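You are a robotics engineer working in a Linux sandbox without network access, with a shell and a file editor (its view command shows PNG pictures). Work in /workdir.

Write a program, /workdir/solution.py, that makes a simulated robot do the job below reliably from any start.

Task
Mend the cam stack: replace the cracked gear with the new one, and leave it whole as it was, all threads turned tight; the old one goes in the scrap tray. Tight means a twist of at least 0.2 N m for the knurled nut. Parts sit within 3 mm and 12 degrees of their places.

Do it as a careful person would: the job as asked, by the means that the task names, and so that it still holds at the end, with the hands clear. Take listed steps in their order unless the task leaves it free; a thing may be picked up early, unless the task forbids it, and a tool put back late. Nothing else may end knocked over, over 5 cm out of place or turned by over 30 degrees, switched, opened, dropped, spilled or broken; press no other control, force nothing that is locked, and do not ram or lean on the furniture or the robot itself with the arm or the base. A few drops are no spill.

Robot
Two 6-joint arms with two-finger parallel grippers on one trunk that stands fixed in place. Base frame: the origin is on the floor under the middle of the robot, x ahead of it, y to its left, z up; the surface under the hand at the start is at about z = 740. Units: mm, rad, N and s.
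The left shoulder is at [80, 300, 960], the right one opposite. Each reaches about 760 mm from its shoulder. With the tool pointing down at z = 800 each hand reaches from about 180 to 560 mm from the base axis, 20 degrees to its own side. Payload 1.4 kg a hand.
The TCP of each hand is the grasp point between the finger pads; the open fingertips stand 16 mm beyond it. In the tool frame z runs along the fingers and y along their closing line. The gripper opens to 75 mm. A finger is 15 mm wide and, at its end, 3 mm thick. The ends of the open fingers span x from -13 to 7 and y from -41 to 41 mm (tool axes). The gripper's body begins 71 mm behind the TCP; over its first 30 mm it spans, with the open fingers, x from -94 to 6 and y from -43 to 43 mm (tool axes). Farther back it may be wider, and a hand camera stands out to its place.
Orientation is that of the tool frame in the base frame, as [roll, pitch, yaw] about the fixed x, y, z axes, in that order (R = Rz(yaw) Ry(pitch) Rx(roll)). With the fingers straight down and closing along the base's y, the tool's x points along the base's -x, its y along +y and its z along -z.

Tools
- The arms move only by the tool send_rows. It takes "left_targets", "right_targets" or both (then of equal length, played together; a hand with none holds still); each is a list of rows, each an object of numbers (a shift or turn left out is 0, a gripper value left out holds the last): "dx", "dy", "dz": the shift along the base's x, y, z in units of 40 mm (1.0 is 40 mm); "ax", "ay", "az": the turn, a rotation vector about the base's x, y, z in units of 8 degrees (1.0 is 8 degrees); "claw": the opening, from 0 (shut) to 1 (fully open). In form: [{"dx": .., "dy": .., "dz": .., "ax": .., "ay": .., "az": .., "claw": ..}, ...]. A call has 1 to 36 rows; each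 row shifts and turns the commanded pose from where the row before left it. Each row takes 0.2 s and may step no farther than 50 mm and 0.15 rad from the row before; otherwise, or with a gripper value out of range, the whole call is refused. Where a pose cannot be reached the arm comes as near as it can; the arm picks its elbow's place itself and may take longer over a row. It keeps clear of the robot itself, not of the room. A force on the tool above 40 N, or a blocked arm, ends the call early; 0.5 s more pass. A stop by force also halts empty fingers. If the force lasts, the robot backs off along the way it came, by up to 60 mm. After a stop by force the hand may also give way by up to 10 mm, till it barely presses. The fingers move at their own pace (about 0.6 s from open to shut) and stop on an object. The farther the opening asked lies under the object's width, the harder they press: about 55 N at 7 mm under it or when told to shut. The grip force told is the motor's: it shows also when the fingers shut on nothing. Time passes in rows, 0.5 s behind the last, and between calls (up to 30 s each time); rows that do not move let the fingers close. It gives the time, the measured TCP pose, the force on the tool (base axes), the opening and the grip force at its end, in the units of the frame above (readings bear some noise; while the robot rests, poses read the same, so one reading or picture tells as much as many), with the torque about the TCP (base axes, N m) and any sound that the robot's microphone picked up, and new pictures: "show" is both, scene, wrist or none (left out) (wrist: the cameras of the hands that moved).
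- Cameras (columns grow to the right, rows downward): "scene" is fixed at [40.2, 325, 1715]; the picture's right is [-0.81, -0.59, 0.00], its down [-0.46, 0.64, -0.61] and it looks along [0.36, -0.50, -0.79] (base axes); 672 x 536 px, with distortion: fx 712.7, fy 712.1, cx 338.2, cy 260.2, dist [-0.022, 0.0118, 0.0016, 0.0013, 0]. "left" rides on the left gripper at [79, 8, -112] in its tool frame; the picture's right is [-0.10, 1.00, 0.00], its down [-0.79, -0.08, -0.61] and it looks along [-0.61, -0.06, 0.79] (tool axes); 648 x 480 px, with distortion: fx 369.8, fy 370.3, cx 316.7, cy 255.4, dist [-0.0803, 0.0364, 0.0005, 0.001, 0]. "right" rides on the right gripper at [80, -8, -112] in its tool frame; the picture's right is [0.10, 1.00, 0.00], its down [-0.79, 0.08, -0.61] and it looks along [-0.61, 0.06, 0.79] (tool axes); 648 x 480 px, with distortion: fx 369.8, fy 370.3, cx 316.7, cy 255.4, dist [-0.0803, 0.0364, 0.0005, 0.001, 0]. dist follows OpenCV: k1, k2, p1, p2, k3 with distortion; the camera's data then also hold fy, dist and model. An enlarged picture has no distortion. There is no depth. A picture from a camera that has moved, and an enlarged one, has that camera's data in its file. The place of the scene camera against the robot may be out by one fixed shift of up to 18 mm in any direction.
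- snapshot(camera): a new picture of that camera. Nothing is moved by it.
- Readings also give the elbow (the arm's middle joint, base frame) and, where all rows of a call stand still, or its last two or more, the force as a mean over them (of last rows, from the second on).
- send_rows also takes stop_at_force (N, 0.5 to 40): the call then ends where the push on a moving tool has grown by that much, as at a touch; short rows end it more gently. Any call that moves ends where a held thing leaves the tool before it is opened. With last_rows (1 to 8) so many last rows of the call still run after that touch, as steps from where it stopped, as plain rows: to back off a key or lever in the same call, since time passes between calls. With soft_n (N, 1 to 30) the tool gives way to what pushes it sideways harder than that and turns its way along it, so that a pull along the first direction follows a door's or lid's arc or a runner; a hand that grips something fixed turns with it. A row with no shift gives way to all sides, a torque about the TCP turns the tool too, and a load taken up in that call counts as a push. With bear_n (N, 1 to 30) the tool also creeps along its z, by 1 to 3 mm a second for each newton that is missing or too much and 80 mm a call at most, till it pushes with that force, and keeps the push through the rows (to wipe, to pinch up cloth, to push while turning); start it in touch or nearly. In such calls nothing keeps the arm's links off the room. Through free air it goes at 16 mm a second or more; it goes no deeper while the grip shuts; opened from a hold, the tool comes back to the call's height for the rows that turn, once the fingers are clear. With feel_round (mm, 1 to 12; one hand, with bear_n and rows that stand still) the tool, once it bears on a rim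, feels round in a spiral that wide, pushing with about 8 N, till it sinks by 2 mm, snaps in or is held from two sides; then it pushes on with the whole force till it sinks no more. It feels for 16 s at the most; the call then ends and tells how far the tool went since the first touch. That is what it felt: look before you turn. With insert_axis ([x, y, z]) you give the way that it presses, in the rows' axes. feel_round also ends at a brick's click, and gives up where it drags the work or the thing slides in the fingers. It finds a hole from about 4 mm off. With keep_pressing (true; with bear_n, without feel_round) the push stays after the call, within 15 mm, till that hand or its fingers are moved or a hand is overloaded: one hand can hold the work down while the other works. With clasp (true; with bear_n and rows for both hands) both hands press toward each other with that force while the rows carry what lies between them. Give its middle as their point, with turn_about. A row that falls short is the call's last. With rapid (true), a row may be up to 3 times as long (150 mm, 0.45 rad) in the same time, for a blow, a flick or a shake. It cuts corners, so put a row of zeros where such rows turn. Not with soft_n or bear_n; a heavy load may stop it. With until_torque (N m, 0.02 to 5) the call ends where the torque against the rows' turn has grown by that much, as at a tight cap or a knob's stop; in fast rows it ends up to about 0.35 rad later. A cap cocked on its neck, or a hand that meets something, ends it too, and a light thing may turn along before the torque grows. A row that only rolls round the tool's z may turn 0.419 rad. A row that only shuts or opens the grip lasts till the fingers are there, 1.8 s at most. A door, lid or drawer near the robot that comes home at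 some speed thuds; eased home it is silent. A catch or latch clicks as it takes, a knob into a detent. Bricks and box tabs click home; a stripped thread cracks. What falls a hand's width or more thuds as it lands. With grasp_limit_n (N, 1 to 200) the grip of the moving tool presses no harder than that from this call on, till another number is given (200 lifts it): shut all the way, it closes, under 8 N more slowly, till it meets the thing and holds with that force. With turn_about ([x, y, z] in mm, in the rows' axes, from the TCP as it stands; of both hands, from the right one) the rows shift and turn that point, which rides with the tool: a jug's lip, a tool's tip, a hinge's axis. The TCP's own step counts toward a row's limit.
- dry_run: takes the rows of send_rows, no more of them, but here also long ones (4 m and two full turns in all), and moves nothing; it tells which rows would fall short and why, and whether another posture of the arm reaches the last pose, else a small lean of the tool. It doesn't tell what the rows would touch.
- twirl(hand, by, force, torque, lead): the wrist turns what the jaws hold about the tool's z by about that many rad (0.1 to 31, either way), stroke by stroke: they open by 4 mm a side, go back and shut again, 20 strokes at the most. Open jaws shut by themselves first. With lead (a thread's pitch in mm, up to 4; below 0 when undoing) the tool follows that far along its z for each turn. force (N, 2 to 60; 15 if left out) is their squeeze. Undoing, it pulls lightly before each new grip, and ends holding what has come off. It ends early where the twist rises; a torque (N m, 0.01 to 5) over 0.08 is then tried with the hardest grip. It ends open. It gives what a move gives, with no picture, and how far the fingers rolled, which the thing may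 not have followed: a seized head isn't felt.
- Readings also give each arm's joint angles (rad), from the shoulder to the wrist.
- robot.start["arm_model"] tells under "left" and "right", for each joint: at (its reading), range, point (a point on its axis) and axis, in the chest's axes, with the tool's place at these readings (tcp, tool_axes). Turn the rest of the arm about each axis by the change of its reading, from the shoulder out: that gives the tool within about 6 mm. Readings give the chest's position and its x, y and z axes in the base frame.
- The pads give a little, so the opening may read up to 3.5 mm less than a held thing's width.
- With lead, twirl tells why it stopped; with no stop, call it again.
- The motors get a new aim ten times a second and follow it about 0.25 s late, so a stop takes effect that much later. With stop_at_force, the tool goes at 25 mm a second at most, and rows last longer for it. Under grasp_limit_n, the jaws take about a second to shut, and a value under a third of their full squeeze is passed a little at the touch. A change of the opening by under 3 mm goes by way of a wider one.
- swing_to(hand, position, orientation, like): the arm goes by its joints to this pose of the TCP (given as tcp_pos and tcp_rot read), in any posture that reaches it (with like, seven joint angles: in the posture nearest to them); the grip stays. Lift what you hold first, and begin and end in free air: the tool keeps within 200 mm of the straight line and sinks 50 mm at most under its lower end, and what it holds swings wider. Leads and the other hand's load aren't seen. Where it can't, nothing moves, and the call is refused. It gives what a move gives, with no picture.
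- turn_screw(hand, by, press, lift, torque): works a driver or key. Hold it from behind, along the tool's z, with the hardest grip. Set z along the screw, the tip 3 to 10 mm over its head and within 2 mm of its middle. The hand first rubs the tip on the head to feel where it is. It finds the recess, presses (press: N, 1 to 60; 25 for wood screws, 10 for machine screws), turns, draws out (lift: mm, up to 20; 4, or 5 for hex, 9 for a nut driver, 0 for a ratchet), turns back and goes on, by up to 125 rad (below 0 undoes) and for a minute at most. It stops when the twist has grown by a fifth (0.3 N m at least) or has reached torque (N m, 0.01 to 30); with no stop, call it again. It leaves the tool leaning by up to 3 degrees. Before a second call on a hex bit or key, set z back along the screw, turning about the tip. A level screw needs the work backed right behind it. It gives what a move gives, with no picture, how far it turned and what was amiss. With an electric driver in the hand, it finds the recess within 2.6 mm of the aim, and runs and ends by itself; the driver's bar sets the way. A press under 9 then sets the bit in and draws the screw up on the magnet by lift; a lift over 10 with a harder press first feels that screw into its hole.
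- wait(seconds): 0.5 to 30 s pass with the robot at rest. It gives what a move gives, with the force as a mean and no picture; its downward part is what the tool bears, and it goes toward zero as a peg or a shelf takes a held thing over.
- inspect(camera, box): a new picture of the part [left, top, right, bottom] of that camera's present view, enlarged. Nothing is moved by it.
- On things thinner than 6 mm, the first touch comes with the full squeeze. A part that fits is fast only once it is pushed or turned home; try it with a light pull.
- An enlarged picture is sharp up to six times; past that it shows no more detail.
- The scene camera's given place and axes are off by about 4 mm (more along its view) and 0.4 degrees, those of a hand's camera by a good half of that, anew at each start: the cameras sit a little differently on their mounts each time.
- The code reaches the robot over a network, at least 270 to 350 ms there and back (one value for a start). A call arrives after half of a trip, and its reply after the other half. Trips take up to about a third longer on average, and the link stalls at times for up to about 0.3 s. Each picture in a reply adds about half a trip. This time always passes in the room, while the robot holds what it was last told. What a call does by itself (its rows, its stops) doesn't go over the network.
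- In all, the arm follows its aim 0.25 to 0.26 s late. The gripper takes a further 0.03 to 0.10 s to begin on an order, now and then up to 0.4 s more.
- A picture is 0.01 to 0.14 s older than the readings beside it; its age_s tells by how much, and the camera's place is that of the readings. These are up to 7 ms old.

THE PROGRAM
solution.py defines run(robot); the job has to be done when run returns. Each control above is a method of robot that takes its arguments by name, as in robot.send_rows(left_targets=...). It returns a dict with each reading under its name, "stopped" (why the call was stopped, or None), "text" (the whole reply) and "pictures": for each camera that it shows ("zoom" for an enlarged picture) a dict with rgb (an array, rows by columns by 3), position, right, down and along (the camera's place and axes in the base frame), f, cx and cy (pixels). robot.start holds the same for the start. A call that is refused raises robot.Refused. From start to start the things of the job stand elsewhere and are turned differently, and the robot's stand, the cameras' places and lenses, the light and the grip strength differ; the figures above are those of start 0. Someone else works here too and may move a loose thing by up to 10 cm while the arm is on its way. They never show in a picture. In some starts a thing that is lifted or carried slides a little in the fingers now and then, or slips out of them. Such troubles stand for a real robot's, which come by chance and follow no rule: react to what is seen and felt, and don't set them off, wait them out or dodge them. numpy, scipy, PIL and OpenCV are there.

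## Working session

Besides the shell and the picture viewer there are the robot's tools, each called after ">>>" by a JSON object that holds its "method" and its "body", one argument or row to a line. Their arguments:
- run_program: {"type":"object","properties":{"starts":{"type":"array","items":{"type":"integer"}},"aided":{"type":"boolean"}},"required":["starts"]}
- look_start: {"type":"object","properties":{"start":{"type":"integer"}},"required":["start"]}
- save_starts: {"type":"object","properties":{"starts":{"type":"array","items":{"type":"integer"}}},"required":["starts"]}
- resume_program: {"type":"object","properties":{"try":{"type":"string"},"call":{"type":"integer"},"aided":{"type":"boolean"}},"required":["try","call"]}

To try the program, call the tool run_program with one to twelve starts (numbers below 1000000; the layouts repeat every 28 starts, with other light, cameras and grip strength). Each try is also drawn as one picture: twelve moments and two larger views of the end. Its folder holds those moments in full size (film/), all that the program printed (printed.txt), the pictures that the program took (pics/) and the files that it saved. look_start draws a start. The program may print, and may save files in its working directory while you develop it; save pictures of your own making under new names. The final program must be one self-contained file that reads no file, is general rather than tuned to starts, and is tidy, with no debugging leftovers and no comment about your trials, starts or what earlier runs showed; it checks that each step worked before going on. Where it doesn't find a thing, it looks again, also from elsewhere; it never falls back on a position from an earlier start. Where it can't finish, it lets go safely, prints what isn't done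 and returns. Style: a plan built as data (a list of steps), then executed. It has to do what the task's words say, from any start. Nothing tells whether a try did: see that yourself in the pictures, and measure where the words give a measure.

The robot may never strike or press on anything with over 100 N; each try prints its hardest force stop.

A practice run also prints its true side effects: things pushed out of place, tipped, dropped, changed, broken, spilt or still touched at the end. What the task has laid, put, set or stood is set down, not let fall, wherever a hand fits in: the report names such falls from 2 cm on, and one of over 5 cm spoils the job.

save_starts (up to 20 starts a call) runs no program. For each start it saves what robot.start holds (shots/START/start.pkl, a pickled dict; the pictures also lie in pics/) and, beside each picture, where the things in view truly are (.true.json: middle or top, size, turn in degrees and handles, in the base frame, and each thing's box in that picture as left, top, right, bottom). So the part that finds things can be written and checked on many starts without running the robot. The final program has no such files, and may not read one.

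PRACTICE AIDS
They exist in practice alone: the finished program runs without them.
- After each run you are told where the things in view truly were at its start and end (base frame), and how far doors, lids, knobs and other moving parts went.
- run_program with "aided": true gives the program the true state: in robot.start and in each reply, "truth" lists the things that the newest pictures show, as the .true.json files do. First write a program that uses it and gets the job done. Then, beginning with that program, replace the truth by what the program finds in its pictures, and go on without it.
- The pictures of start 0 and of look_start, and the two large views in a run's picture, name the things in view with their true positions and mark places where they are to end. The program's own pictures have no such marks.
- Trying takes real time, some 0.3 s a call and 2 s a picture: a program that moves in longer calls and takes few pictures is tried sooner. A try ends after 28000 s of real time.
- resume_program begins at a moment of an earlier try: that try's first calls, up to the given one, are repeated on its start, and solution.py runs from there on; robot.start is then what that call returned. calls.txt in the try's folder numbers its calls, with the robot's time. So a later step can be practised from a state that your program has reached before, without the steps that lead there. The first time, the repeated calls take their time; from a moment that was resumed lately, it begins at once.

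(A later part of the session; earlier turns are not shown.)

```bash
cd /workdir; mkdir -p tmp; cat > summ.py <<'E'
import json,pickle,numpy as np
from PIL import Image
for s in range(28):
    T={}
    for c in ['scene','left','right']:
        for t in json.load(open(f'shots/{s}/pics/000_{c}.true.json'))['things']:
            T[(t['name'],tuple(t.get('centre',t.get('top'))))]=t
    d=pickle.load(open(f'shots/{s}/start.pkl','rb'))
    print('---',s,d['left_tcp_pos'],d['right_tcp_pos'],d['chest position'],d['pictures']['scene']['position'])
    for k,t in T.items():
        if k[0] in('new gear','cracked gear','scrap','knurled nut'):
            print('   ',k,t['size'],t['yaw'])
    print('    cams',[(t['size'][:2],t['yaw'],t['centre'][2]) for k,t in T.items() if k[0]=='pattern cam'])
    print('    other',sorted(set(k[0] for k in T)-{'new gear','cracked gear','scrap','knurled nut','pattern cam','pressure plate'}))
for j in range(0,28,6):
    im=Image.new('RGB',(672*3,536*2))
    for i in range(6):
        if j+i<28: im.paste(Image.open(f'shots/{j+i}/pics/000_scene.png'),(672*(i%3),536*(i//3)))
    im.save(f'tmp/sc{j}.png')
E
python3 summ.py
```

```text
--- 0 [306.2, 300.1, 1031.6] [268.8, -198.3, 1032.3] [0.3, 0.0, 960.1] [  40.2  325.  1715. ]
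    ('new gear', (368.0, -72.0, 748.0)) [52.0, 52.0, 16.0] 138.0
    ('knurled nut', (464.0, -130.0, 865.0)) [26.0, 26.0, 15.0] -90.0
    ('cracked gear', (464.0, -130.0, 782.0)) [52.0, 52.0, 16.0] -90.0
    ('scrap', (488.0, 38.0, 744.0)) [104.0, 84.0] -65.0
    cams [([47.0, 48.0], -90.0, 795.0), ([45.0, 46.0], -90.0, 805.0), ([43.0, 43.0], -90.0, 815.0), ([48.0, 48.0], -90.0, 825.0), ([48.0, 43.0], -90.0, 835.0), ([46.0, 48.0], -90.0, 845.0)]
    other ['thick washer', 'thumb nut', 'top end bell']
--- 1 [305.9, 300.1, 1032.3] [289.3, -267.6, 1032.6] [0.1, 0.1, 960.1] [ 219.4  807.3 1104.1]
    ('new gear', (535.0, -254.0, 748.0)) [52.0, 52.0, 16.0] -25.0
    ('knurled nut', (464.0, -130.0, 865.0)) [26.0, 26.0, 15.0] -90.0
    ('cracked gear', (464.0, -130.0, 782.0)) [52.0, 52.0, 16.0] -90.0
    ('scrap', (427.0, 23.0, 744.0)) [104.0, 84.0] -14.0
    cams [([47.0, 48.0], -90.0, 795.0), ([45.0, 46.0], -90.0, 805.0), ([43.0, 43.0], -90.0, 815.0), ([48.0, 48.0], -90.0, 825.0), ([48.0, 43.0], -90.0, 835.0), ([46.0, 48.0], -90.0, 845.0)]
    other ['thick washer', 'thumb nut', 'top end bell']
--- 2 [303.0, 300.6, 1029.6] [245.5, -120.9, 1032.2] [-0.1, 0.0, 959.9] [ 361.6  808.4 1161.6]
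    ('new gear', (569.0, -164.0, 748.0)) [52.0, 52.0, 16.0] 24.0
    ('knurled nut', (464.0, -80.0, 865.0)) [26.0, 26.0, 15.0] -90.0
    ('cracked gear', (464.0, -80.0, 782.0)) [52.0, 52.0, 16.0] -90.0
    ('scrap', (514.0, 73.0, 744.0)) [104.0, 84.0] -97.0
    cams [([47.0, 48.0], -90.0, 795.0), ([45.0, 46.0], -90.0, 805.0), ([43.0, 43.0], -90.0, 815.0), ([48.0, 48.0], -90.0, 825.0), ([48.0, 43.0], -90.0, 835.0), ([46.0, 48.0], -90.0, 845.0)]
    other ['brush cartridge', 'thick washer', 'thumb nut', 'top end bell']
--- 3 [306.4, 301.6, 1030.8] [244.7, -122.6, 1032.5] [-0.0, -0.0, 960.0] [-529.2  562.8 1592.5]
    ('new gear', (351.0, -78.0, 748.0)) [52.0, 52.0, 16.0] 30.0
    ('knurled nut', (464.0, -80.0, 865.0)) [26.0, 26.0, 15.0] -90.0
    ('cracked gear', (464.0, -80.0, 782.0)) [52.0, 52.0, 16.0] -90.0
    ('scrap', (520.0, 93.0, 744.0)) [104.0, 84.0] 103.0
    cams [([47.0, 48.0], -90.0, 795.0), ([45.0, 46.0], -90.0, 805.0), ([43.0, 43.0], -90.0, 815.0), ([48.0, 48.0], -90.0, 825.0), ([48.0, 43.0], -90.0, 835.0), ([46.0, 48.0], -90.0, 845.0)]
    other ['brush cartridge', 'thick washer', 'thumb nut', 'top end bell']
--- 4 [252.4, 106.4, 1031.2] [287.7, -168.7, 1031.4] [-0.0, -0.0, 960.2] [ 192.8  899.3 1583.5]
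    ('new gear', (402.0, 39.0, 748.0)) [52.0, 52.0, 16.0] 121.0
    ('knurled nut', (464.0, -80.0, 865.0)) [26.0, 26.0, 15.0] -90.0
    ('cracked gear', (464.0, -80.0, 782.0)) [52.0, 52.0, 16.0] -90.0
    ('scrap', (577.0, 101.0, 744.0)) [104.0, 84.0] -83.0
    cams [([47.0, 48.0], -90.0, 795.0), ([45.0, 46.0], -90.0, 805.0), ([43.0, 43.0], -90.0, 815.0), ([48.0, 48.0], -90.0, 825.0), ([48.0, 43.0], -90.0, 835.0), ([46.0, 48.0], -90.0, 845.0)]
    other ['brush cartridge', 'thick washer', 'top end bell']
--- 5 [306.2, 299.9, 1031.0] [284.1, -171.8, 1031.7] [0.1, -0.1, 960.0] [  55.1  833.  1118.7]
    ('new gear', (316.0, 49.0, 748.0)) [52.0, 52.0, 16.0] 124.0
    ('knurled nut', (464.0, -80.0, 865.0)) [26.0, 26.0, 15.0] -90.0
    ('cracked gear', (464.0, -80.0, 782.0)) [52.0, 52.0, 16.0] -90.0
    ('scrap', (532.0, 90.0, 744.0)) [104.0, 84.0] -116.0
    cams [([47.0, 48.0], -90.0, 795.0), ([45.0, 46.0], -90.0, 805.0), ([43.0, 43.0], -90.0, 815.0), ([48.0, 48.0], -90.0, 825.0), ([48.0, 43.0], -90.0, 835.0), ([46.0, 48.0], -90.0, 845.0)]
    other ['brush cartridge', 'thick washer', 'thumb nut', 'top end bell']
--- 6 [306.5, 300.1, 1030.2] [246.2, -119.4, 1032.3] [0.1, 0.1, 960.0] [-182.  1049.5 1242.9]
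    ('new gear', (366.0, 8.0, 748.0)) [52.0, 52.0, 16.0] -87.0
    ('knurled nut', (464.0, -80.0, 865.0)) [26.0, 26.0, 15.0] -90.0
    ('cracked gear', (464.0, -80.0, 782.0)) [52.0, 52.0, 16.0] -90.0
    ('scrap', (590.0, 4.0, 744.0)) [104.0, 84.0] -63.0
    cams [([47.0, 48.0], -90.0, 795.0), ([45.0, 46.0], -90.0, 805.0), ([43.0, 43.0], -90.0, 815.0), ([48.0, 48.0], -90.0, 825.0), ([48.0, 43.0], -90.0, 835.0), ([46.0, 48.0], -90.0, 845.0)]
    other ['brush cartridge', 'thick washer', 'thumb nut', 'top end bell']
--- 7 [306.0, 300.0, 1032.1] [244.9, -120.4, 1032.8] [-0.1, -0.0, 959.9] [-188.3 1021.5 1354.9]
    ('new gear', (343.0, -22.0, 748.0)) [52.0, 52.0, 16.0] -28.0
    ('knurled nut', (464.0, -80.0, 865.0)) [26.0, 26.0, 15.0] -90.0
    ('cracked gear', (464.0, -80.0, 782.0)) [52.0, 52.0, 16.0] -90.0
    ('scrap', (611.0, 47.0, 744.0)) [104.0, 84.0] -60.0
    cams [([47.0, 48.0], -90.0, 795.0), ([45.0, 46.0], -90.0, 805.0), ([43.0, 43.0], -90.0, 815.0), ([48.0, 48.0], -90.0, 825.0), ([48.0, 43.0], -90.0, 835.0), ([46.0, 48.0], -90.0, 845.0)]
    other ['brush cartridge', 'thick washer', 'thumb nut', 'top end bell']
--- 8 [306.6, 300.1, 1030.0] [247.4, -116.3, 1032.2] [-0.2, -0.0, 960.1] [ -81.3  670.7 1167.2]
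    ('new gear', (420.0, 129.0, 748.0)) [52.0, 52.0, 16.0] 112.0
    ('knurled nut', (464.0, -80.0, 865.0)) [26.0, 26.0, 15.0] -90.0
    ('cracked gear', (464.0, -80.0, 782.0)) [52.0, 52.0, 16.0] -90.0
    ('scrap', (568.0, 81.0, 744.0)) [104.0, 84.0] -98.0
    cams [([47.0, 48.0], -90.0, 795.0), ([45.0, 46.0], -90.0, 805.0), ([43.0, 43.0], -90.0, 815.0), ([48.0, 48.0], -90.0, 825.0), ([48.0, 43.0], -90.0, 835.0), ([46.0, 48.0], -90.0, 845.0)]
    other ['brush cartridge', 'thick washer', 'thumb nut', 'top end bell']
--- 9 [305.9, 300.4, 1032.0] [245.2, -121.4, 1032.5] [-0.1, 0.0, 960.1] [ -52.2  733.9 1151.9]
    ('new gear', (354.0, -99.0, 748.0)) [52.0, 52.0, 16.0] -135.0
    ('knurled nut', (464.0, -80.0, 865.0)) [26.0, 26.0, 15.0] -90.0
    ('cracked gear', (464.0, -80.0, 782.0)) [52.0, 52.0, 16.0] -90.0
    ('scrap', (537.0, 78.0, 744.0)) [104.0, 84.0] 179.0
    cams [([47.0, 48.0], -90.0, 795.0), ([45.0, 46.0], -90.0, 805.0), ([43.0, 43.0], -90.0, 815.0), ([48.0, 48.0], -90.0, 825.0), ([48.0, 43.0], -90.0, 835.0), ([46.0, 48.0], -90.0, 845.0)]
    other ['brush cartridge', 'thick washer', 'thumb nut', 'top end bell']
--- 10 [305.7, 301.3, 1030.8] [311.5, -241.5, 1031.9] [-0.1, -0.0, 960.0] [-129.7  684.9 1118.5]
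    ('new gear', (349.0, -2.0, 748.0)) [52.0, 52.0, 16.0] -137.0
    ('knurled nut', (464.0, -130.0, 865.0)) [26.0, 26.0, 15.0] -90.0
    ('cracked gear', (464.0, -130.0, 782.0)) [52.0, 52.0, 16.0] -90.0
    ('scrap', (526.0, 47.0, 744.0)) [104.0, 84.0] -82.0
    cams [([47.0, 48.0], -90.0, 795.0), ([45.0, 46.0], -90.0, 805.0), ([43.0, 43.0], -90.0, 815.0), ([48.0, 48.0], -90.0, 825.0), ([48.0, 43.0], -90.0, 835.0), ([46.0, 48.0], -90.0, 845.0)]
    other ['thick washer', 'thumb nut', 'top end bell']
--- 11 [308.9, 301.2, 1030.8] [248.2, -115.1, 1032.1] [-0.2, 0.1, 960.1] [-415.9 1395.3 1330.2]
    ('new gear', (318.0, -30.0, 748.0)) [52.0, 52.0, 16.0] 38.0
    ('knurled nut', (464.0, -80.0, 865.0)) [26.0, 26.0, 15.0] -90.0
    ('cracked gear', (464.0, -80.0, 782.0)) [52.0, 52.0, 16.0] -90.0
    ('scrap', (413.0, 93.0, 744.0)) [104.0, 84.0] 178.0
    cams [([47.0, 48.0], -90.0, 795.0), ([45.0, 46.0], -90.0, 805.0), ([43.0, 43.0], -90.0, 815.0), ([48.0, 48.0], -90.0, 825.0), ([48.0, 43.0], -90.0, 835.0), ([46.0, 48.0], -90.0, 845.0)]
    other ['scrap tray', 'thick washer', 'thumb nut', 'top end bell']
--- 12 [306.2, 300.1, 1033.1] [276.1, -187.0, 1032.7] [0.0, 0.1, 960.0] [ 460.4  786.8 1210.2]
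    ('new gear', (318.0, -33.0, 748.0)) [52.0, 52.0, 16.0] -77.0
    ('knurled nut', (464.0, -80.0, 865.0)) [26.0, 26.0, 15.0] -90.0
    ('cracked gear', (464.0, -80.0, 782.0)) [52.0, 52.0, 16.0] -90.0
    ('scrap', (391.0, 101.0, 744.0)) [104.0, 84.0] -24.0
    cams [([47.0, 48.0], -90.0, 795.0), ([45.0, 46.0], -90.0, 805.0), ([43.0, 43.0], -90.0, 815.0), ([48.0, 48.0], -90.0, 825.0), ([48.0, 43.0], -90.0, 835.0), ([46.0, 48.0], -90.0, 845.0)]
    other ['scrap tray', 'thick washer', 'thumb nut', 'top end bell']
--- 13 [305.8, 299.9, 1030.6] [250.5, -110.0, 1031.1] [-0.0, 0.1, 960.0] [-129.8 1076.6 1256.6]
    ('new gear', (353.0, 92.0, 748.0)) [52.0, 52.0, 16.0] 90.0
    ('knurled nut', (464.0, -80.0, 865.0)) [26.0, 26.0, 15.0] -90.0
    ('cracked gear', (464.0, -80.0, 782.0)) [52.0, 52.0, 16.0] -90.0
    ('scrap', (589.0, 2.0, 744.0)) [104.0, 84.0] -65.0
    cams [([47.0, 48.0], -90.0, 795.0), ([45.0, 46.0], -90.0, 805.0), ([43.0, 43.0], -90.0, 815.0), ([48.0, 48.0], -90.0, 825.0), ([48.0, 43.0], -90.0, 835.0), ([46.0, 48.0], -90.0, 845.0)]
    other ['brush cartridge', 'thick washer', 'thumb nut', 'top end bell']
--- 14 [306.6, 300.0, 1031.2] [237.8, -132.9, 1032.4] [-0.1, 0.0, 960.2] [  20.7  743.9 1146.8]
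    ('new gear', (374.0, -29.0, 748.0)) [52.0, 52.0, 16.0] 50.0
    ('knurled nut', (464.0, -80.0, 865.0)) [26.0, 26.0, 15.0] -90.0
    ('cracked gear', (464.0, -80.0, 782.0)) [52.0, 52.0, 16.0] -90.0
    ('scrap', (543.0, 38.0, 744.0)) [104.0, 84.0] -124.0
    cams [([47.0, 48.0], -90.0, 795.0), ([45.0, 46.0], -90.0, 805.0), ([43.0, 43.0], -90.0, 815.0), ([48.0, 48.0], -90.0, 825.0), ([48.0, 43.0], -90.0, 835.0), ([46.0, 48.0], -90.0, 845.0)]
    other ['brush cartridge', 'thick washer', 'thumb nut', 'top end bell']
--- 15 [306.2, 298.7, 1031.6] [291.7, -264.4, 1032.3] [-0.3, -0.0, 960.1] [-129.   999.8 1309.5]
    ('new gear', (438.0, -90.0, 748.0)) [52.0, 52.0, 16.0] 112.0
    ('knurled nut', (514.0, -180.0, 865.0)) [26.0, 26.0, 15.0] -90.0
    ('cracked gear', (514.0, -180.0, 782.0)) [52.0, 52.0, 16.0] -90.0
    ('scrap', (555.0, -33.0, 744.0)) [104.0, 84.0] -78.0
    cams [([47.0, 48.0], -90.0, 795.0), ([45.0, 46.0], -90.0, 805.0), ([43.0, 43.0], -90.0, 815.0), ([48.0, 48.0], -90.0, 825.0), ([48.0, 43.0], -90.0, 835.0), ([46.0, 48.0], -90.0, 845.0)]
    other ['studded end bell', 'thick washer', 'thumb nut', 'top end bell']
--- 16 [306.4, 298.3, 1029.8] [252.8, -104.4, 1030.8] [0.0, -0.2, 960.0] [  52.7  790.4 1098.3]
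    ('new gear', (408.0, 110.0, 748.0)) [52.0, 52.0, 16.0] 171.0
    ('knurled nut', (464.0, -80.0, 865.0)) [26.0, 26.0, 15.0] -90.0
    ('cracked gear', (464.0, -80.0, 782.0)) [52.0, 52.0, 16.0] -90.0
    ('scrap', (559.0, 43.0, 744.0)) [104.0, 84.0] -107.0
    cams [([47.0, 48.0], -90.0, 795.0), ([45.0, 46.0], -90.0, 805.0), ([43.0, 43.0], -90.0, 815.0), ([48.0, 48.0], -90.0, 825.0), ([48.0, 43.0], -90.0, 835.0), ([46.0, 48.0], -90.0, 845.0)]
    other ['brush cartridge', 'thick washer', 'thumb nut', 'top end bell']
--- 17 [306.1, 300.2, 1030.9] [287.2, -172.4, 1031.7] [-0.1, 0.0, 960.0] [-187.   403.7 1854. ]
    ('new gear', (541.0, -148.0, 748.0)) [52.0, 52.0, 16.0] 40.0
    ('knurled nut', (464.0, -80.0, 865.0)) [26.0, 26.0, 15.0] -90.0
    ('cracked gear', (464.0, -80.0, 782.0)) [52.0, 52.0, 16.0] -90.0
    ('scrap', (479.0, 95.0, 744.0)) [104.0, 84.0] -173.0
    cams [([47.0, 48.0], -90.0, 795.0), ([45.0, 46.0], -90.0, 805.0), ([43.0, 43.0], -90.0, 815.0), ([48.0, 48.0], -90.0, 825.0), ([48.0, 43.0], -90.0, 835.0), ([46.0, 48.0], -90.0, 845.0)]
    other ['brush cartridge', 'thick washer', 'thumb nut', 'top end bell']
--- 18 [306.0, 300.1, 1032.0] [285.1, -272.1, 1032.4] [-0.0, 0.0, 960.0] [  44.1  435.7 1573.8]
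    ('new gear', (448.0, -305.0, 748.0)) [52.0, 52.0, 16.0] 161.0
    ('knurled nut', (464.0, -180.0, 865.0)) [26.0, 26.0, 15.0] -90.0
    ('cracked gear', (464.0, -180.0, 782.0)) [52.0, 52.0, 16.0] -90.0
    ('scrap', (568.0, -23.0, 744.0)) [104.0, 84.0] -97.0
    cams [([47.0, 48.0], -90.0, 795.0), ([45.0, 46.0], -90.0, 805.0), ([43.0, 43.0], -90.0, 815.0), ([48.0, 48.0], -90.0, 825.0), ([48.0, 43.0], -90.0, 835.0), ([46.0, 48.0], -90.0, 845.0)]
    other ['studded end bell', 'thick washer', 'thumb nut', 'top end bell']
--- 19 [306.0, 301.9, 1029.7] [283.0, -175.9, 1031.5] [0.1, 0.0, 960.0] [  29.1  708.  1236.1]
    ('new gear', (437.0, 25.0, 748.0)) [52.0, 52.0, 16.0] -55.0
    ('knurled nut', (514.0, -180.0, 865.0)) [26.0, 26.0, 15.0] -90.0
    ('cracked gear', (514.0, -180.0, 782.0)) [52.0, 52.0, 16.0] -90.0
    ('scrap', (583.0, 3.0, 744.0)) [104.0, 84.0] -86.0
    cams [([47.0, 48.0], -90.0, 795.0), ([45.0, 46.0], -90.0, 805.0), ([43.0, 43.0], -90.0, 815.0), ([48.0, 48.0], -90.0, 825.0), ([48.0, 43.0], -90.0, 835.0), ([46.0, 48.0], -90.0, 845.0)]
    other ['studded end bell', 'thick washer', 'thumb nut', 'top end bell']
--- 20 [304.9, 300.3, 1032.1] [243.8, -126.6, 1034.1] [-0.0, -0.1, 960.0] [ 278.   836.5 1141.1]
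    ('new gear', (432.0, 106.0, 748.0)) [52.0, 52.0, 16.0] -1.0
    ('knurled nut', (464.0, -80.0, 865.0)) [26.0, 26.0, 15.0] -90.0
    ('cracked gear', (464.0, -80.0, 782.0)) [52.0, 52.0, 16.0] -90.0
    ('scrap', (348.0, -114.0, 744.0)) [104.0, 84.0] -88.0
    cams [([47.0, 48.0], -90.0, 795.0), ([45.0, 46.0], -90.0, 805.0), ([43.0, 43.0], -90.0, 815.0), ([48.0, 48.0], -90.0, 825.0), ([48.0, 43.0], -90.0, 835.0), ([46.0, 48.0], -90.0, 845.0)]
    other ['scrap tray', 'thick washer', 'thumb nut', 'top end bell']
--- 21 [305.7, 300.3, 1029.7] [239.0, -131.5, 1032.5] [-0.0, -0.0, 960.1] [   7.4  670.1 1160.2]
    ('new gear', (449.0, 26.0, 748.0)) [52.0, 52.0, 16.0] -45.0
    ('knurled nut', (464.0, -80.0, 865.0)) [26.0, 26.0, 15.0] -90.0
    ('cracked gear', (464.0, -80.0, 782.0)) [52.0, 52.0, 16.0] -90.0
    ('scrap', (570.0, 69.0, 744.0)) [104.0, 84.0] -88.0
    cams [([47.0, 48.0], -90.0, 795.0), ([45.0, 46.0], -90.0, 805.0), ([43.0, 43.0], -90.0, 815.0), ([48.0, 48.0], -90.0, 825.0), ([48.0, 43.0], -90.0, 835.0), ([46.0, 48.0], -90.0, 845.0)]
    other ['brush cartridge', 'thick washer', 'thumb nut', 'top end bell']
--- 22 [302.6, 299.5, 1031.2] [284.9, -271.8, 1032.4] [-0.1, -0.2, 959.9] [-8.000e-01  4.187e+02  1.561e+03]
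    ('new gear', (599.0, -154.0, 748.0)) [52.0, 52.0, 16.0] 32.0
    ('knurled nut', (464.0, -180.0, 865.0)) [26.0, 26.0, 15.0] -90.0
    ('cracked gear', (464.0, -180.0, 782.0)) [52.0, 52.0, 16.0] -90.0
    ('scrap', (502.0, -13.0, 744.0)) [104.0, 84.0] 57.0
    cams [([47.0, 48.0], -90.0, 795.0), ([45.0, 46.0], -90.0, 805.0), ([43.0, 43.0], -90.0, 815.0), ([48.0, 48.0], -90.0, 825.0), ([48.0, 43.0], -90.0, 835.0), ([46.0, 48.0], -90.0, 845.0)]
    other ['studded end bell', 'thick washer', 'thumb nut', 'top end bell']
--- 23 [305.8, 300.1, 1030.1] [249.5, -112.3, 1031.3] [0.0, -0.0, 960.0] [ 288.6  814.1 1278.9]
    ('new gear', (383.0, 73.0, 748.0)) [52.0, 52.0, 16.0] 137.0
    ('knurled nut', (464.0, -80.0, 865.0)) [26.0, 26.0, 15.0] -90.0
    ('cracked gear', (464.0, -80.0, 782.0)) [52.0, 52.0, 16.0] -90.0
    ('scrap', (538.0, 77.0, 744.0)) [104.0, 84.0] -101.0
    cams [([47.0, 48.0], -90.0, 795.0), ([45.0, 46.0], -90.0, 805.0), ([43.0, 43.0], -90.0, 815.0), ([48.0, 48.0], -90.0, 825.0), ([48.0, 43.0], -90.0, 835.0), ([46.0, 48.0], -90.0, 845.0)]
    other ['brush cartridge', 'thick washer', 'thumb nut', 'top end bell']
--- 24 [306.0, 300.4, 1031.2] [246.6, -118.0, 1032.3] [0.1, 0.1, 960.0] [ -25.1  710.5 1248.6]
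    ('new gear', (372.0, -95.0, 748.0)) [52.0, 52.0, 16.0] 99.0
    ('knurled nut', (464.0, -80.0, 865.0)) [26.0, 26.0, 15.0] -90.0
    ('cracked gear', (464.0, -80.0, 782.0)) [52.0, 52.0, 16.0] -90.0
    ('scrap', (489.0, 87.0, 744.0)) [104.0, 84.0] -100.0
    cams [([47.0, 48.0], -90.0, 795.0), ([45.0, 46.0], -90.0, 805.0), ([43.0, 43.0], -90.0, 815.0), ([48.0, 48.0], -90.0, 825.0), ([48.0, 43.0], -90.0, 835.0), ([46.0, 48.0], -90.0, 845.0)]
    other ['brush cartridge', 'thick washer', 'thumb nut', 'top end bell']
--- 25 [302.5, 299.5, 1029.9] [238.3, -132.1, 1032.5] [0.1, 0.1, 960.1] [ 122.1  832.5 1087.6]
    ('new gear', (371.0, 101.0, 748.0)) [52.0, 52.0, 16.0] 43.0
    ('knurled nut', (464.0, -80.0, 865.0)) [26.0, 26.0, 15.0] -90.0
    ('cracked gear', (464.0, -80.0, 782.0)) [52.0, 52.0, 16.0] -90.0
    ('scrap', (557.0, 36.0, 744.0)) [104.0, 84.0] -60.0
    cams [([47.0, 48.0], -90.0, 795.0), ([45.0, 46.0], -90.0, 805.0), ([43.0, 43.0], -90.0, 815.0), ([48.0, 48.0], -90.0, 825.0), ([48.0, 43.0], -90.0, 835.0), ([46.0, 48.0], -90.0, 845.0)]
    other ['brush cartridge', 'thick washer', 'thumb nut', 'top end bell']
--- 26 [306.6, 300.2, 1030.8] [249.2, -112.5, 1031.9] [0.2, -0.0, 960.0] [ 175.1 1210.  1141.3]
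    ('new gear', (311.0, 22.0, 748.0)) [52.0, 52.0, 16.0] 58.0
    ('knurled nut', (464.0, -80.0, 865.0)) [26.0, 26.0, 15.0] -90.0
    ('cracked gear', (464.0, -80.0, 782.0)) [52.0, 52.0, 16.0] -90.0
    ('scrap', (509.0, 75.0, 744.0)) [104.0, 84.0] -88.0
    cams [([47.0, 48.0], -90.0, 795.0), ([45.0, 46.0], -90.0, 805.0), ([43.0, 43.0], -90.0, 815.0), ([48.0, 48.0], -90.0, 825.0), ([48.0, 43.0], -90.0, 835.0), ([46.0, 48.0], -90.0, 845.0)]
    other ['brush cartridge', 'thick washer', 'thumb nut', 'top end bell']
--- 27 [305.6, 299.2, 1031.1] [283.0, -176.8, 1032.3] [0.0, 0.0, 959.9] [  99.6  761.4 1187.7]
    ('new gear', (417.0, -6.0, 748.0)) [52.0, 52.0, 16.0] 169.0
    ('knurled nut', (464.0, -130.0, 865.0)) [26.0, 26.0, 15.0] -90.0
    ('cracked gear', (464.0, -130.0, 782.0)) [52.0, 52.0, 16.0] -90.0
    ('scrap', (603.0, -73.0, 744.0)) [104.0, 84.0] 90.0
    cams [([47.0, 48.0], -90.0, 795.0), ([45.0, 46.0], -90.0, 805.0), ([43.0, 43.0], -90.0, 815.0), ([48.0, 48.0], -90.0, 825.0), ([48.0, 43.0], -90.0, 835.0), ([46.0, 48.0], -90.0, 845.0)]
    other ['thick washer', 'thumb nut', 'top end bell']
```

View /workdir/tmp/sc0.png

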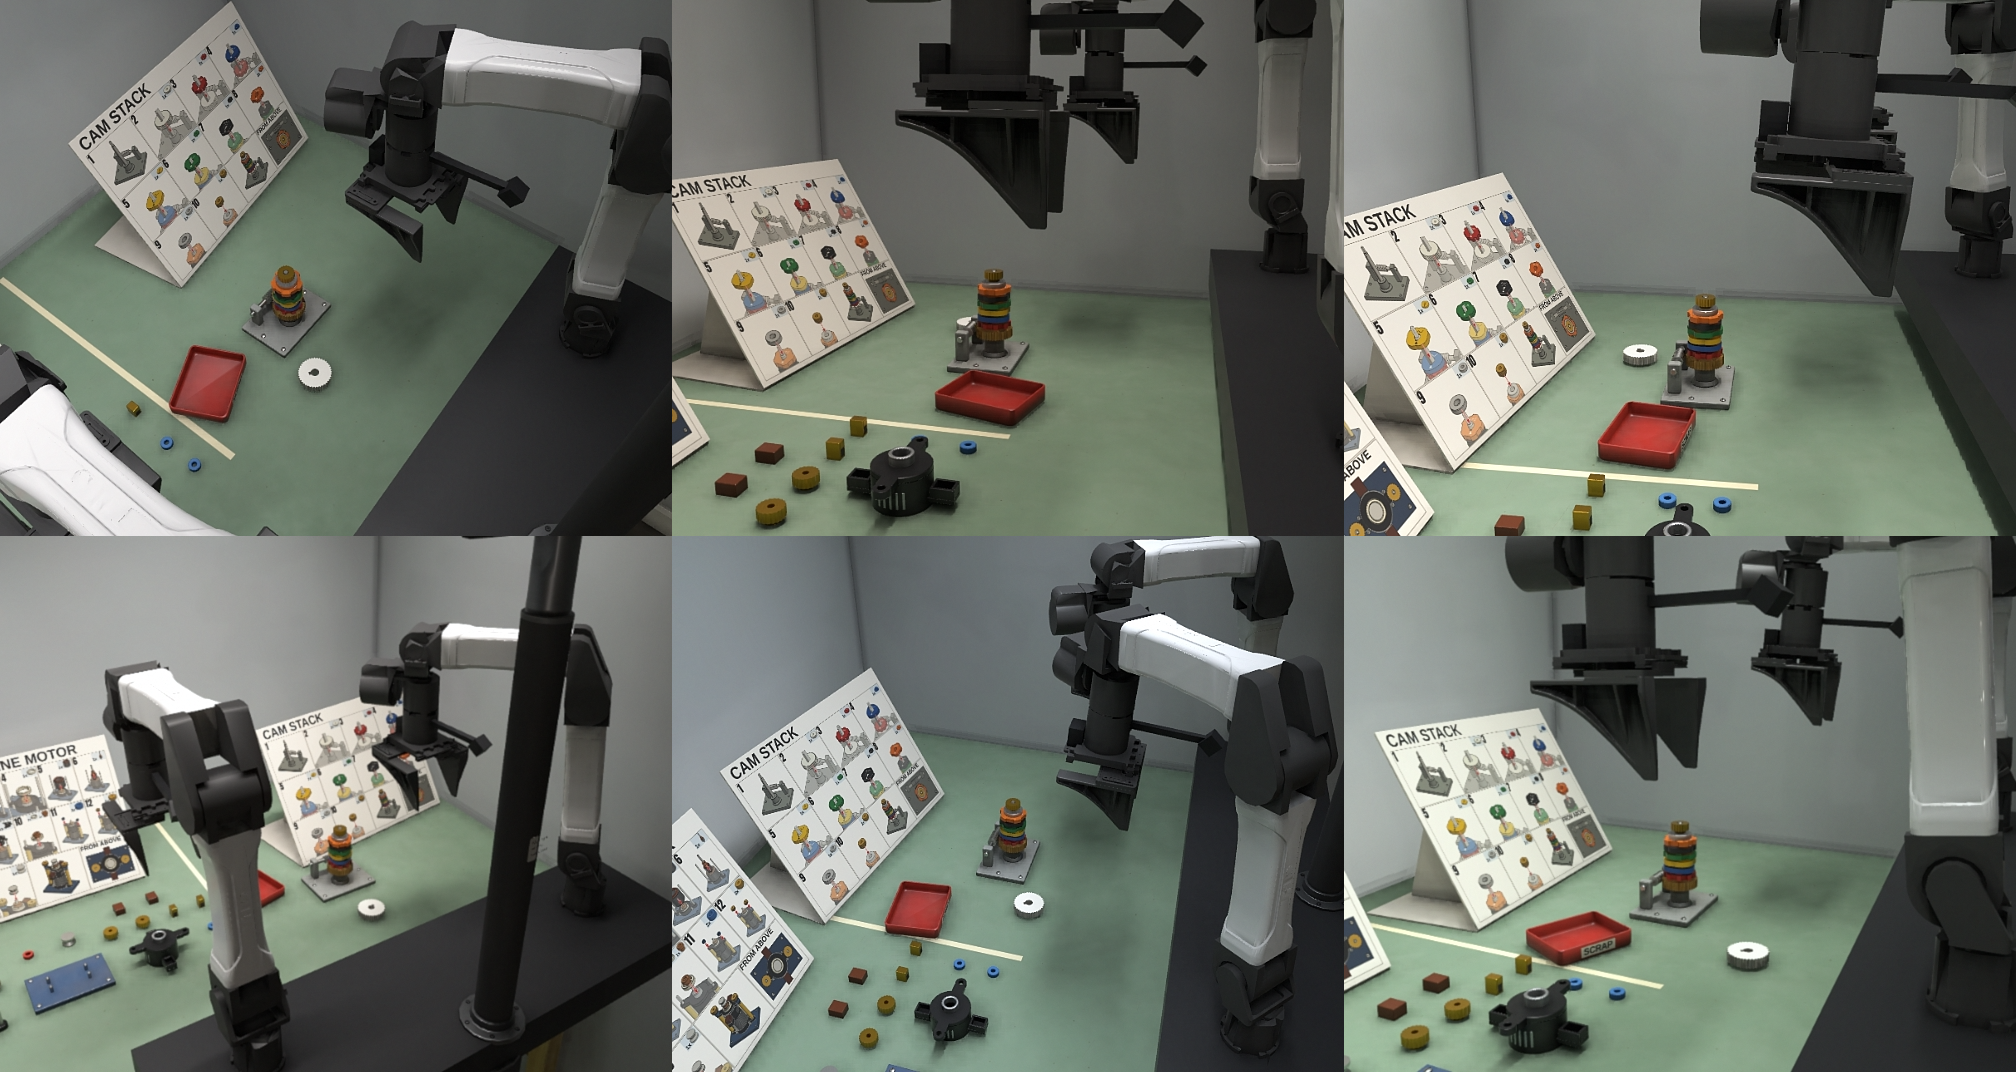

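```bash
cd /workdir; cat > solution.py <<'E'
import numpy as np
from PIL import Image
def save(r,name,cam='zoom'):
    p=r['pictures'][cam]
    Image.fromarray(p['rgb']).save(name+'.png')
    print(name,{k:(v if k!='rgb' else v.shape) for k,v in p.items()})
def run(robot):
    print([a for a in dir(robot) if not a.startswith('_')])
    print(robot.start.get('truth'))
    r=robot.inspect(camera='scene',box=[300,260,440,420]); save(r,'stack'); print(r['text']); print(r.keys())
    r=robot.inspect(camera='scene',box=[0,200,130,330]); save(r,'b1')
    r=robot.inspect(camera='scene',box=[100,170,260,330]); save(r,'b2')
    r=robot.inspect(camera='scene',box=[40,310,170,470]); save(r,'b3')
    r=robot.inspect(camera='scene',box=[150,280,260,410]); save(r,'b4')
    r=robot.inspect(camera='scene',box=[260,325,330,385]); save(r,'gear')
    # hand up & look
    r=robot.send_rows(right_targets=[dict(dx=0.9,dy=0.2)]*4+[{}]*3,show='wrist'); print(r['text'])
    r=robot.inspect(camera='right',box=[200,100,440,300]); save(r,'w1')
    r=robot.send_rows(right_targets=[dict(dz=-0.6)]*4+[{}]*3,show='wrist'); print(r['text'])
    r=robot.inspect(camera='right',box=[200,100,440,300]); save(r,'w2')
    r=robot.send_rows(right_targets=[dict(dz=0.6)]*4+[{}]*3,show='wrist'); print(r['text'])
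E
```

```text
(no output)
```

>>> {"method": "run_program", "body": {
  "starts": [2],
  "aided": true
}}

```text
start 2: the program ran to its end; ended at 11 s after 11 calls; force stops 0; side effects: none; picture: runs/003_start2/film.png
truly, at the start (base frame, mm): new gear middle [569.0, -164.0, 748.0], turned 24.0 degrees; pattern cam middle [464.0, -80.0, 795.0], turned -90.0 degrees; pattern cam middle [464.0, -81.0, 805.0], turned -90.0 degrees; pattern cam middle [464.0, -80.0, 815.0], turned -90.0 degrees; pattern cam middle [464.0, -80.0, 825.0], turned -90.0 degrees; pattern cam middle [464.0, -80.0, 835.0], turned -90.0 degrees; pattern cam middle [464.0, -81.0, 845.0], turned -90.0 degrees; pressure plate middle [464.0, -80.0, 854.0], turned -90.0 degrees; knurled nut middle [464.0, -80.0, 865.0], turned -90.0 degrees; cracked gear middle [464.0, -80.0, 782.0], turned -90.0 degrees; scrap top [514.0, 73.0, 744.0], turned -97.0 degrees; top end bell middle [449.0, 300.0, 764.0], turned -90.0 degrees; thick washer middle [419.0, 193.0, 744.0], turned -90.0 degrees; thick washer middle [474.0, 193.0, 744.0], turned -90.0 degrees; thumb nut middle [549.0, 300.0, 747.0], turned -90.0 degrees; brush cartridge middle [549.0, 240.0, 750.0], turned -90.0 degrees
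truly, at the end (base frame, mm): new gear middle [569.0, -164.0, 748.0], turned 24.0 degrees; pattern cam middle [464.0, -80.0, 795.0], turned -90.0 degrees; pattern cam middle [464.0, -81.0, 805.0], turned -90.0 degrees; pattern cam middle [464.0, -80.0, 815.0], turned -90.0 degrees; pattern cam middle [464.0, -80.0, 825.0], turned -90.0 degrees; pattern cam middle [464.0, -80.0, 835.0], turned -90.0 degrees; pattern cam middle [464.0, -81.0, 845.0], turned -90.0 degrees; pressure plate middle [464.0, -80.0, 854.0], turned -90.0 degrees; knurled nut middle [464.0, -80.0, 865.0], turned -90.0 degrees; cracked gear middle [464.0, -80.0, 782.0], turned -90.0 degrees; scrap top [514.0, 73.0, 744.0], turned -97.0 degrees; top end bell middle [449.0, 300.0, 764.0], turned -90.0 degrees; thick washer middle [419.0, 193.0, 744.0], turned -90.0 degrees; thick washer middle [474.0, 193.0, 744.0], turned -90.0 degrees; thumb nut middle [549.0, 300.0, 747.0], turned -90.0 degrees; brush cartridge middle [549.0, 240.0, 750.0], turned -90.0 degrees
2, -253.7, 1218.5]
right hand out of reach, approached as far as the arm can: row 2 (row 2: joint 4 at its end (1 is at the shoulder); short by 37.0 mm and 0.0 rad)
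right joints allow a turn about the tool's z of: [1.396, -2.793]
chest position: [-0.1, 0.0, 959.9]
chest axes: [[1.0, 0.0, 0.0], [0.0, 1.0, 0.0], [0.0, 0.0, 1.0]]
w1 {'position': array([ 199.2, -120.6, 1140.6]), 'right': array([-9.97e-02,  9.95e-01,  5.00e-04]), 'down': array([0.7819, 0.078 , 0.6185]), 'along': array([ 0.6154,  0.0621, -0.7858]), 'f': 874.2, 'cx': 316.3, 'cy': 374.7, 'age_s': 0.031, 'rgb': (481, 648, 3)}
time: 7.6
left_tcp_pos: [303.0, 300.5, 1029.6]
left_tcp_rot: [3.137, -0.019, 3.137]
left_ft_force: [-0.5, 0.1, -0.2]
left_mean force: [0.03, 0.11, -0.01]
left_torque: [0.01, -0.01, 0.04]
left_finger_gap: 74.9
left_grip_force: 0.0
left_joint angles: [0.002, 0.089, 0.0, 1.538, 1.534, 1.576, -0.003]
left_elbow: [103.6, 299.6, 1225.3]
right_tcp_pos: [280.6, -112.1, 937.1]
right_tcp_rot: [3.135, 0.016, -3.14]
right_ft_force: [-0.9, 0.6, 0.4]
right_mean force: [0.42, 0.4, 0.31]
right_torque: [0.0, 0.0, 0.01]
right_finger_gap: 75.3
right_grip_force: 0.0
right_joint angles: [0.62, 0.197, 0.0, 1.777, 1.152, 1.574, 0.616]
right_elbow: [118.5, -259.9, 1216.7]
right joints allow a turn about the tool's z of: [1.396, -2.793]
chest position: [-0.1, 0.0, 959.9]
chest axes: [[1.0, 0.0, 0.0], [0.0, 1.0, 0.0], [0.0, 0.0, 1.0]]
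w2 {'position': array([ 199.1, -120.9, 1047.5]), 'right': array([-0.0997,  0.995 ,  0.0043]), 'down': array([0.7784, 0.0753, 0.6232]), 'along': array([ 0.6197,  0.0655, -0.7821]), 'f': 874.2, 'cx': 316.3, 'cy': 374.7, 'age_s': 0.051, 'rgb': (481, 648, 3)}
time: 10.6
left_tcp_pos: [303.0, 300.5, 1029.6]
left_tcp_rot: [3.137, -0.019, 3.137]
left_ft_force: [-0.3, 0.7, -0.2]
left_mean force: [0.24, -0.22, 0.19]
left_torque: [0.0, 0.01, 0.02]
left_finger_gap: 74.9
left_grip_force: 0.1
left_joint angles: [0.002, 0.089, 0.0, 1.538, 1.534, 1.576, -0.003]
left_elbow: [103.6, 299.6, 1225.3]
right_tcp_pos: [279.6, -113.5, 1029.8]
right_tcp_rot: [3.136, 0.012, -3.138]
right_ft_force: [-1.4, -0.1, -0.1]
right_mean force: [-1.86, -0.94, -1.32]
right_torque: [-0.02, -0.02, 0.0]
right_finger_gap: 75.3
right_grip_force: 0.0
right_joint angles: [0.618, 0.202, 0.0, 1.401, 1.525, 1.574, 0.614]
right_elbow: [121.6, -258.9, 1219.2]
right joints allow a turn about the tool's z of: [1.396, -2.793]
chest position: [-0.1, 0.0, 959.9]
chest axes: [[1.0, 0.0, 0.0], [0.0, 1.0, 0.0], [0.0, 0.0, 1.0]]
```

```bash
cd /workdir; ls -R runs/003_start2; cat runs/003_start2/calls.txt; head -c 1200 runs/003_start2/printed.txt; grep -n -v "^left_\|^chest" runs/003_start2/printed.txt | sed -n 3,40p | cut -c1-400; cat > mont.py <<'E'
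import sys
from PIL import Image, ImageDraw
out=sys.argv[1]; nc=int(sys.argv[2]); fs=sys.argv[3:]
ims=[Image.open(f).convert('RGB') for f in fs]
w=max(i.width for i in ims); h=max(i.height for i in ims)
M=Image.new('RGB',(w*nc,h*((len(ims)+nc-1)//nc)))
for k,i in enumerate(ims):
    ImageDraw.Draw(i).text((3,3),fs[k].split('/')[-1],fill=(255,255,0))
    M.paste(i,(w*(k%nc),h*(k//nc)))
M.save(out)
E
cd runs/003_start2; python3 ../../mont.py ../../tmp/m.png 3 $(find . -name stack.png) $(find . -name 'b?.png'|sort) $(find . -name gear.png)
```

```text
runs/003_start2:
b1.png
b2.png
b3.png
b4.png
calls.txt
film
film.png
gear.png
pics
printed.txt
solution.py
stack.png
w1.png
w2.png

runs/003_start2/film:
00_0s.png
01_0s.png
02_5s.png
03_5s.png
04_5s.png
05_5s.png
06_11s.png
07_11s.png
08_11s.png
09_11s.png
10_11s.png
11_11s.png

runs/003_start2/pics:
000_left.json
000_left.png
000_right.json
000_right.png
000_scene.json
000_scene.png
001_zoom.json
001_zoom.png
002_zoom.json
002_zoom.png
003_zoom.json
003_zoom.png
004_zoom.json
004_zoom.png
005_zoom.json
005_zoom.png
006_zoom.json
006_zoom.png
007_right.json
007_right.png
008_zoom.json
008_zoom.png
010_right.json
010_right.png
011_zoom.json
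011_zoom.png
012_right.json
012_right.png
1 0.2 s inspect
2 0.8 s inspect
3 1.4 s inspect
4 2.0 s inspect
5 2.5 s inspect
6 3.1 s inspect
7 4.7 s send_rows
8 5.1 s inspect
9 7.6 s send_rows
10 8.1 s inspect
11 10.6 s send_rows
['Refused', 'start']
[{'name': 'new gear', 'centre': [569.0, -164.0, 748.0], 'size': [52.0, 52.0, 16.0], 'yaw': 24.0, 'tilt': 0, 'foot_top_z': [740.0, 756.0]}, {'name': 'pattern cam', 'centre': [464.0, -80.0, 795.0], 'size': [47.0, 48.0, 10.0], 'yaw': -90.0, 'tilt': 0, 'foot_top_z': [790.0, 800.0]}, {'name': 'pattern cam', 'centre': [464.0, -81.0, 805.0], 'size': [45.0, 46.0, 10.0], 'yaw': -90.0, 'tilt': 0, 'foot_top_z': [800.0, 810.0]}, {'name': 'pattern cam', 'centre': [464.0, -80.0, 815.0], 'size': [43.0, 43.0, 10.0], 'yaw': -90.0, 'tilt': 0, 'foot_top_z': [810.0, 820.0]}, {'name': 'pattern cam', 'centre': [464.0, -80.0, 825.0], 'size': [48.0, 48.0, 10.0], 'yaw': -90.0, 'tilt': 0, 'foot_top_z': [820.0, 830.0]}, {'name': 'pattern cam', 'centre': [464.0, -80.0, 835.0], 'size': [48.0, 43.0, 10.0], 'yaw': -90.0, 'tilt': 0, 'foot_top_z': [830.0, 840.0]}, {'name': 'pattern cam', 'centre': [464.0, -81.0, 845.0], 'size': [46.0, 48.0, 10.0], 'yaw': -90.0, 'tilt': 0, 'foot_top_z': [840.0, 850.0]}, {'name': 'pressure plate', 'centre': [464.0, -80.0, 854.0], 'size': [34.0, 34.0, 8.0], 'yaw': -90.0, 'tilt': 0, 'foot_top_z': [850.0, 858.0]}, {'name': 'knurled nut', 'centre': [464.0, -80.0, 863:stack {'position': array([ 361.6,  808.4, 1161.6]), 'right': array([-0.9913, -0.1313,  0.    ]), 'down': array([-0.0346,  0.2611, -0.9647]), 'along': array([ 0.1266, -0.9563, -0.2634]), 'f': 2390.9, 'cx': 229.3, 'cy': 0.7, 'age_s': 0.071, 'rgb': (538, 672, 3)}
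4:3.35 times; it has an f, cx and cy of its own
5:dict_keys(['stopped', 'text', '3.35 times; it has an f, cx and cy of its own', 'truth', 'pictures'])
6:b1 {'position': array([ 361.6,  808.4, 1161.6]), 'right': array([-0.9913, -0.1313,  0.    ]), 'down': array([-0.0346,  0.2611, -0.9647]), 'along': array([ 0.1266, -0.9563, -0.2634]), 'f': 2928.8, 'cx': 1439.0, 'cy': 250.1, 'age_s': 0.084, 'rgb': (538, 672, 3)}
7:b2 {'position': array([ 361.6,  808.4, 1161.6]), 'right': array([-0.9913, -0.1313,  0.    ]), 'down': array([-0.0346,  0.2611, -0.9647]), 'along': array([ 0.1266, -0.9563, -0.2634]), 'f': 2383.4, 'cx': 866.9, 'cy': 303.6, 'age_s': 0.076, 'rgb': (538, 672, 3)}
8:b3 {'position': array([ 361.6,  808.4, 1161.6]), 'right': array([-0.9913, -0.1313,  0.    ]), 'down': array([-0.0346,  0.2611, -0.9647]), 'along': array([ 0.1266, -0.9563, -0.2634]), 'f': 2381.0, 'cx': 1118.5, 'cy': -166.7, 'age_s': 0.069, 'rgb': (538, 672, 3)}
9:b4 {'position': array([ 361.6,  808.4, 1161.6]), 'right': array([-0.9913, -0.1313,  0.    ]), 'down': array([-0.0346,  0.2611, -0.9647]), 'along': array([ 0.1266, -0.9563, -0.2634]), 'f': 2938.2, 'cx': 886.4, 'cy': -81.5, 'age_s': 0.062, 'rgb': (538, 672, 3)}
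10:gear {'position': array([ 361.6,  808.4, 1161.6]), 'right': array([-0.9913, -0.1313,  0.    ]), 'down': array([-0.0346,  0.2611, -0.9647]), 'along': array([ 0.1266, -0.9563, -0.2634]), 'f': 6382.3, 'cx': 723.0, 'cy': -581.0, 'age_s': 0.055, 'rgb': (538, 672, 3)}
11:time: 4.7
20:right_tcp_pos: [279.9, -112.3, 1029.6]
21:right_tcp_rot: [3.138, 0.009, -3.14]
22:right_ft_force: [2.7, 2.9, 2.3]
23:right_torque: [-0.02, 0.05, -0.02]
24:right_finger_gap: 75.3
25:right_grip_force: 0.0
26:right_joint angles: [0.62, 0.209, 0.0, 1.393, 1.531, 1.573, 0.618]
27:right_elbow: [121.2, -253.7, 1218.5]
28:right hand out of reach, approached as far as the arm can: row 2 (row 2: joint 4 at its end (1 is at the shoulder); short by 37.0 mm and 0.0 rad)
29:right joints allow a turn about the tool's z of: [1.396, -2.793]
32:w1 {'position': array([ 199.2, -120.6, 1140.6]), 'right': array([-9.97e-02,  9.95e-01,  5.00e-04]), 'down': array([0.7819, 0.078 , 0.6185]), 'along': array([ 0.6154,  0.0621, -0.7858]), 'f': 874.2, 'cx': 316.3, 'cy': 374.7, 'age_s': 0.031, 'rgb': (481, 648, 3)}
33:time: 7.6
43:right_tcp_pos: [280.6, -112.1, 937.1]
44:right_tcp_rot: [3.135, 0.016, -3.14]
45:right_ft_force: [-0.9, 0.6, 0.4]
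46:right_mean force: [0.42, 0.4, 0.31]
47:right_torque: [0.0, 0.0, 0.01]
48:right_finger_gap: 75.3
49:right_grip_force: 0.0
50:right_joint angles: [0.62, 0.197, 0.0, 1.777, 1.152, 1.574, 0.616]
51:right_elbow: [118.5, -259.9, 1216.7]
52:right joints allow a turn about the tool's z of: [1.396, -2.793]
55:w2 {'position': array([ 199.1, -120.9, 1047.5]), 'right': array([-0.0997,  0.995 ,  0.0043]), 'down': array([0.7784, 0.0753, 0.6232]), 'along': array([ 0.6197,  0.0655, -0.7821]), 'f': 874.2, 'cx': 316.3, 'cy': 374.7, 'age_s': 0.051, 'rgb': (481, 648, 3)}
56:time: 10.6
66:right_tcp_pos: [279.6, -113.5, 1029.8]
67:right_tcp_rot: [3.136, 0.012, -3.138]
68:right_ft_force: [-1.4, -0.1, -0.1]
69:right_mean force: [-1.86, -0.94, -1.32]
70:right_torque: [-0.02, -0.02, 0.0]
```

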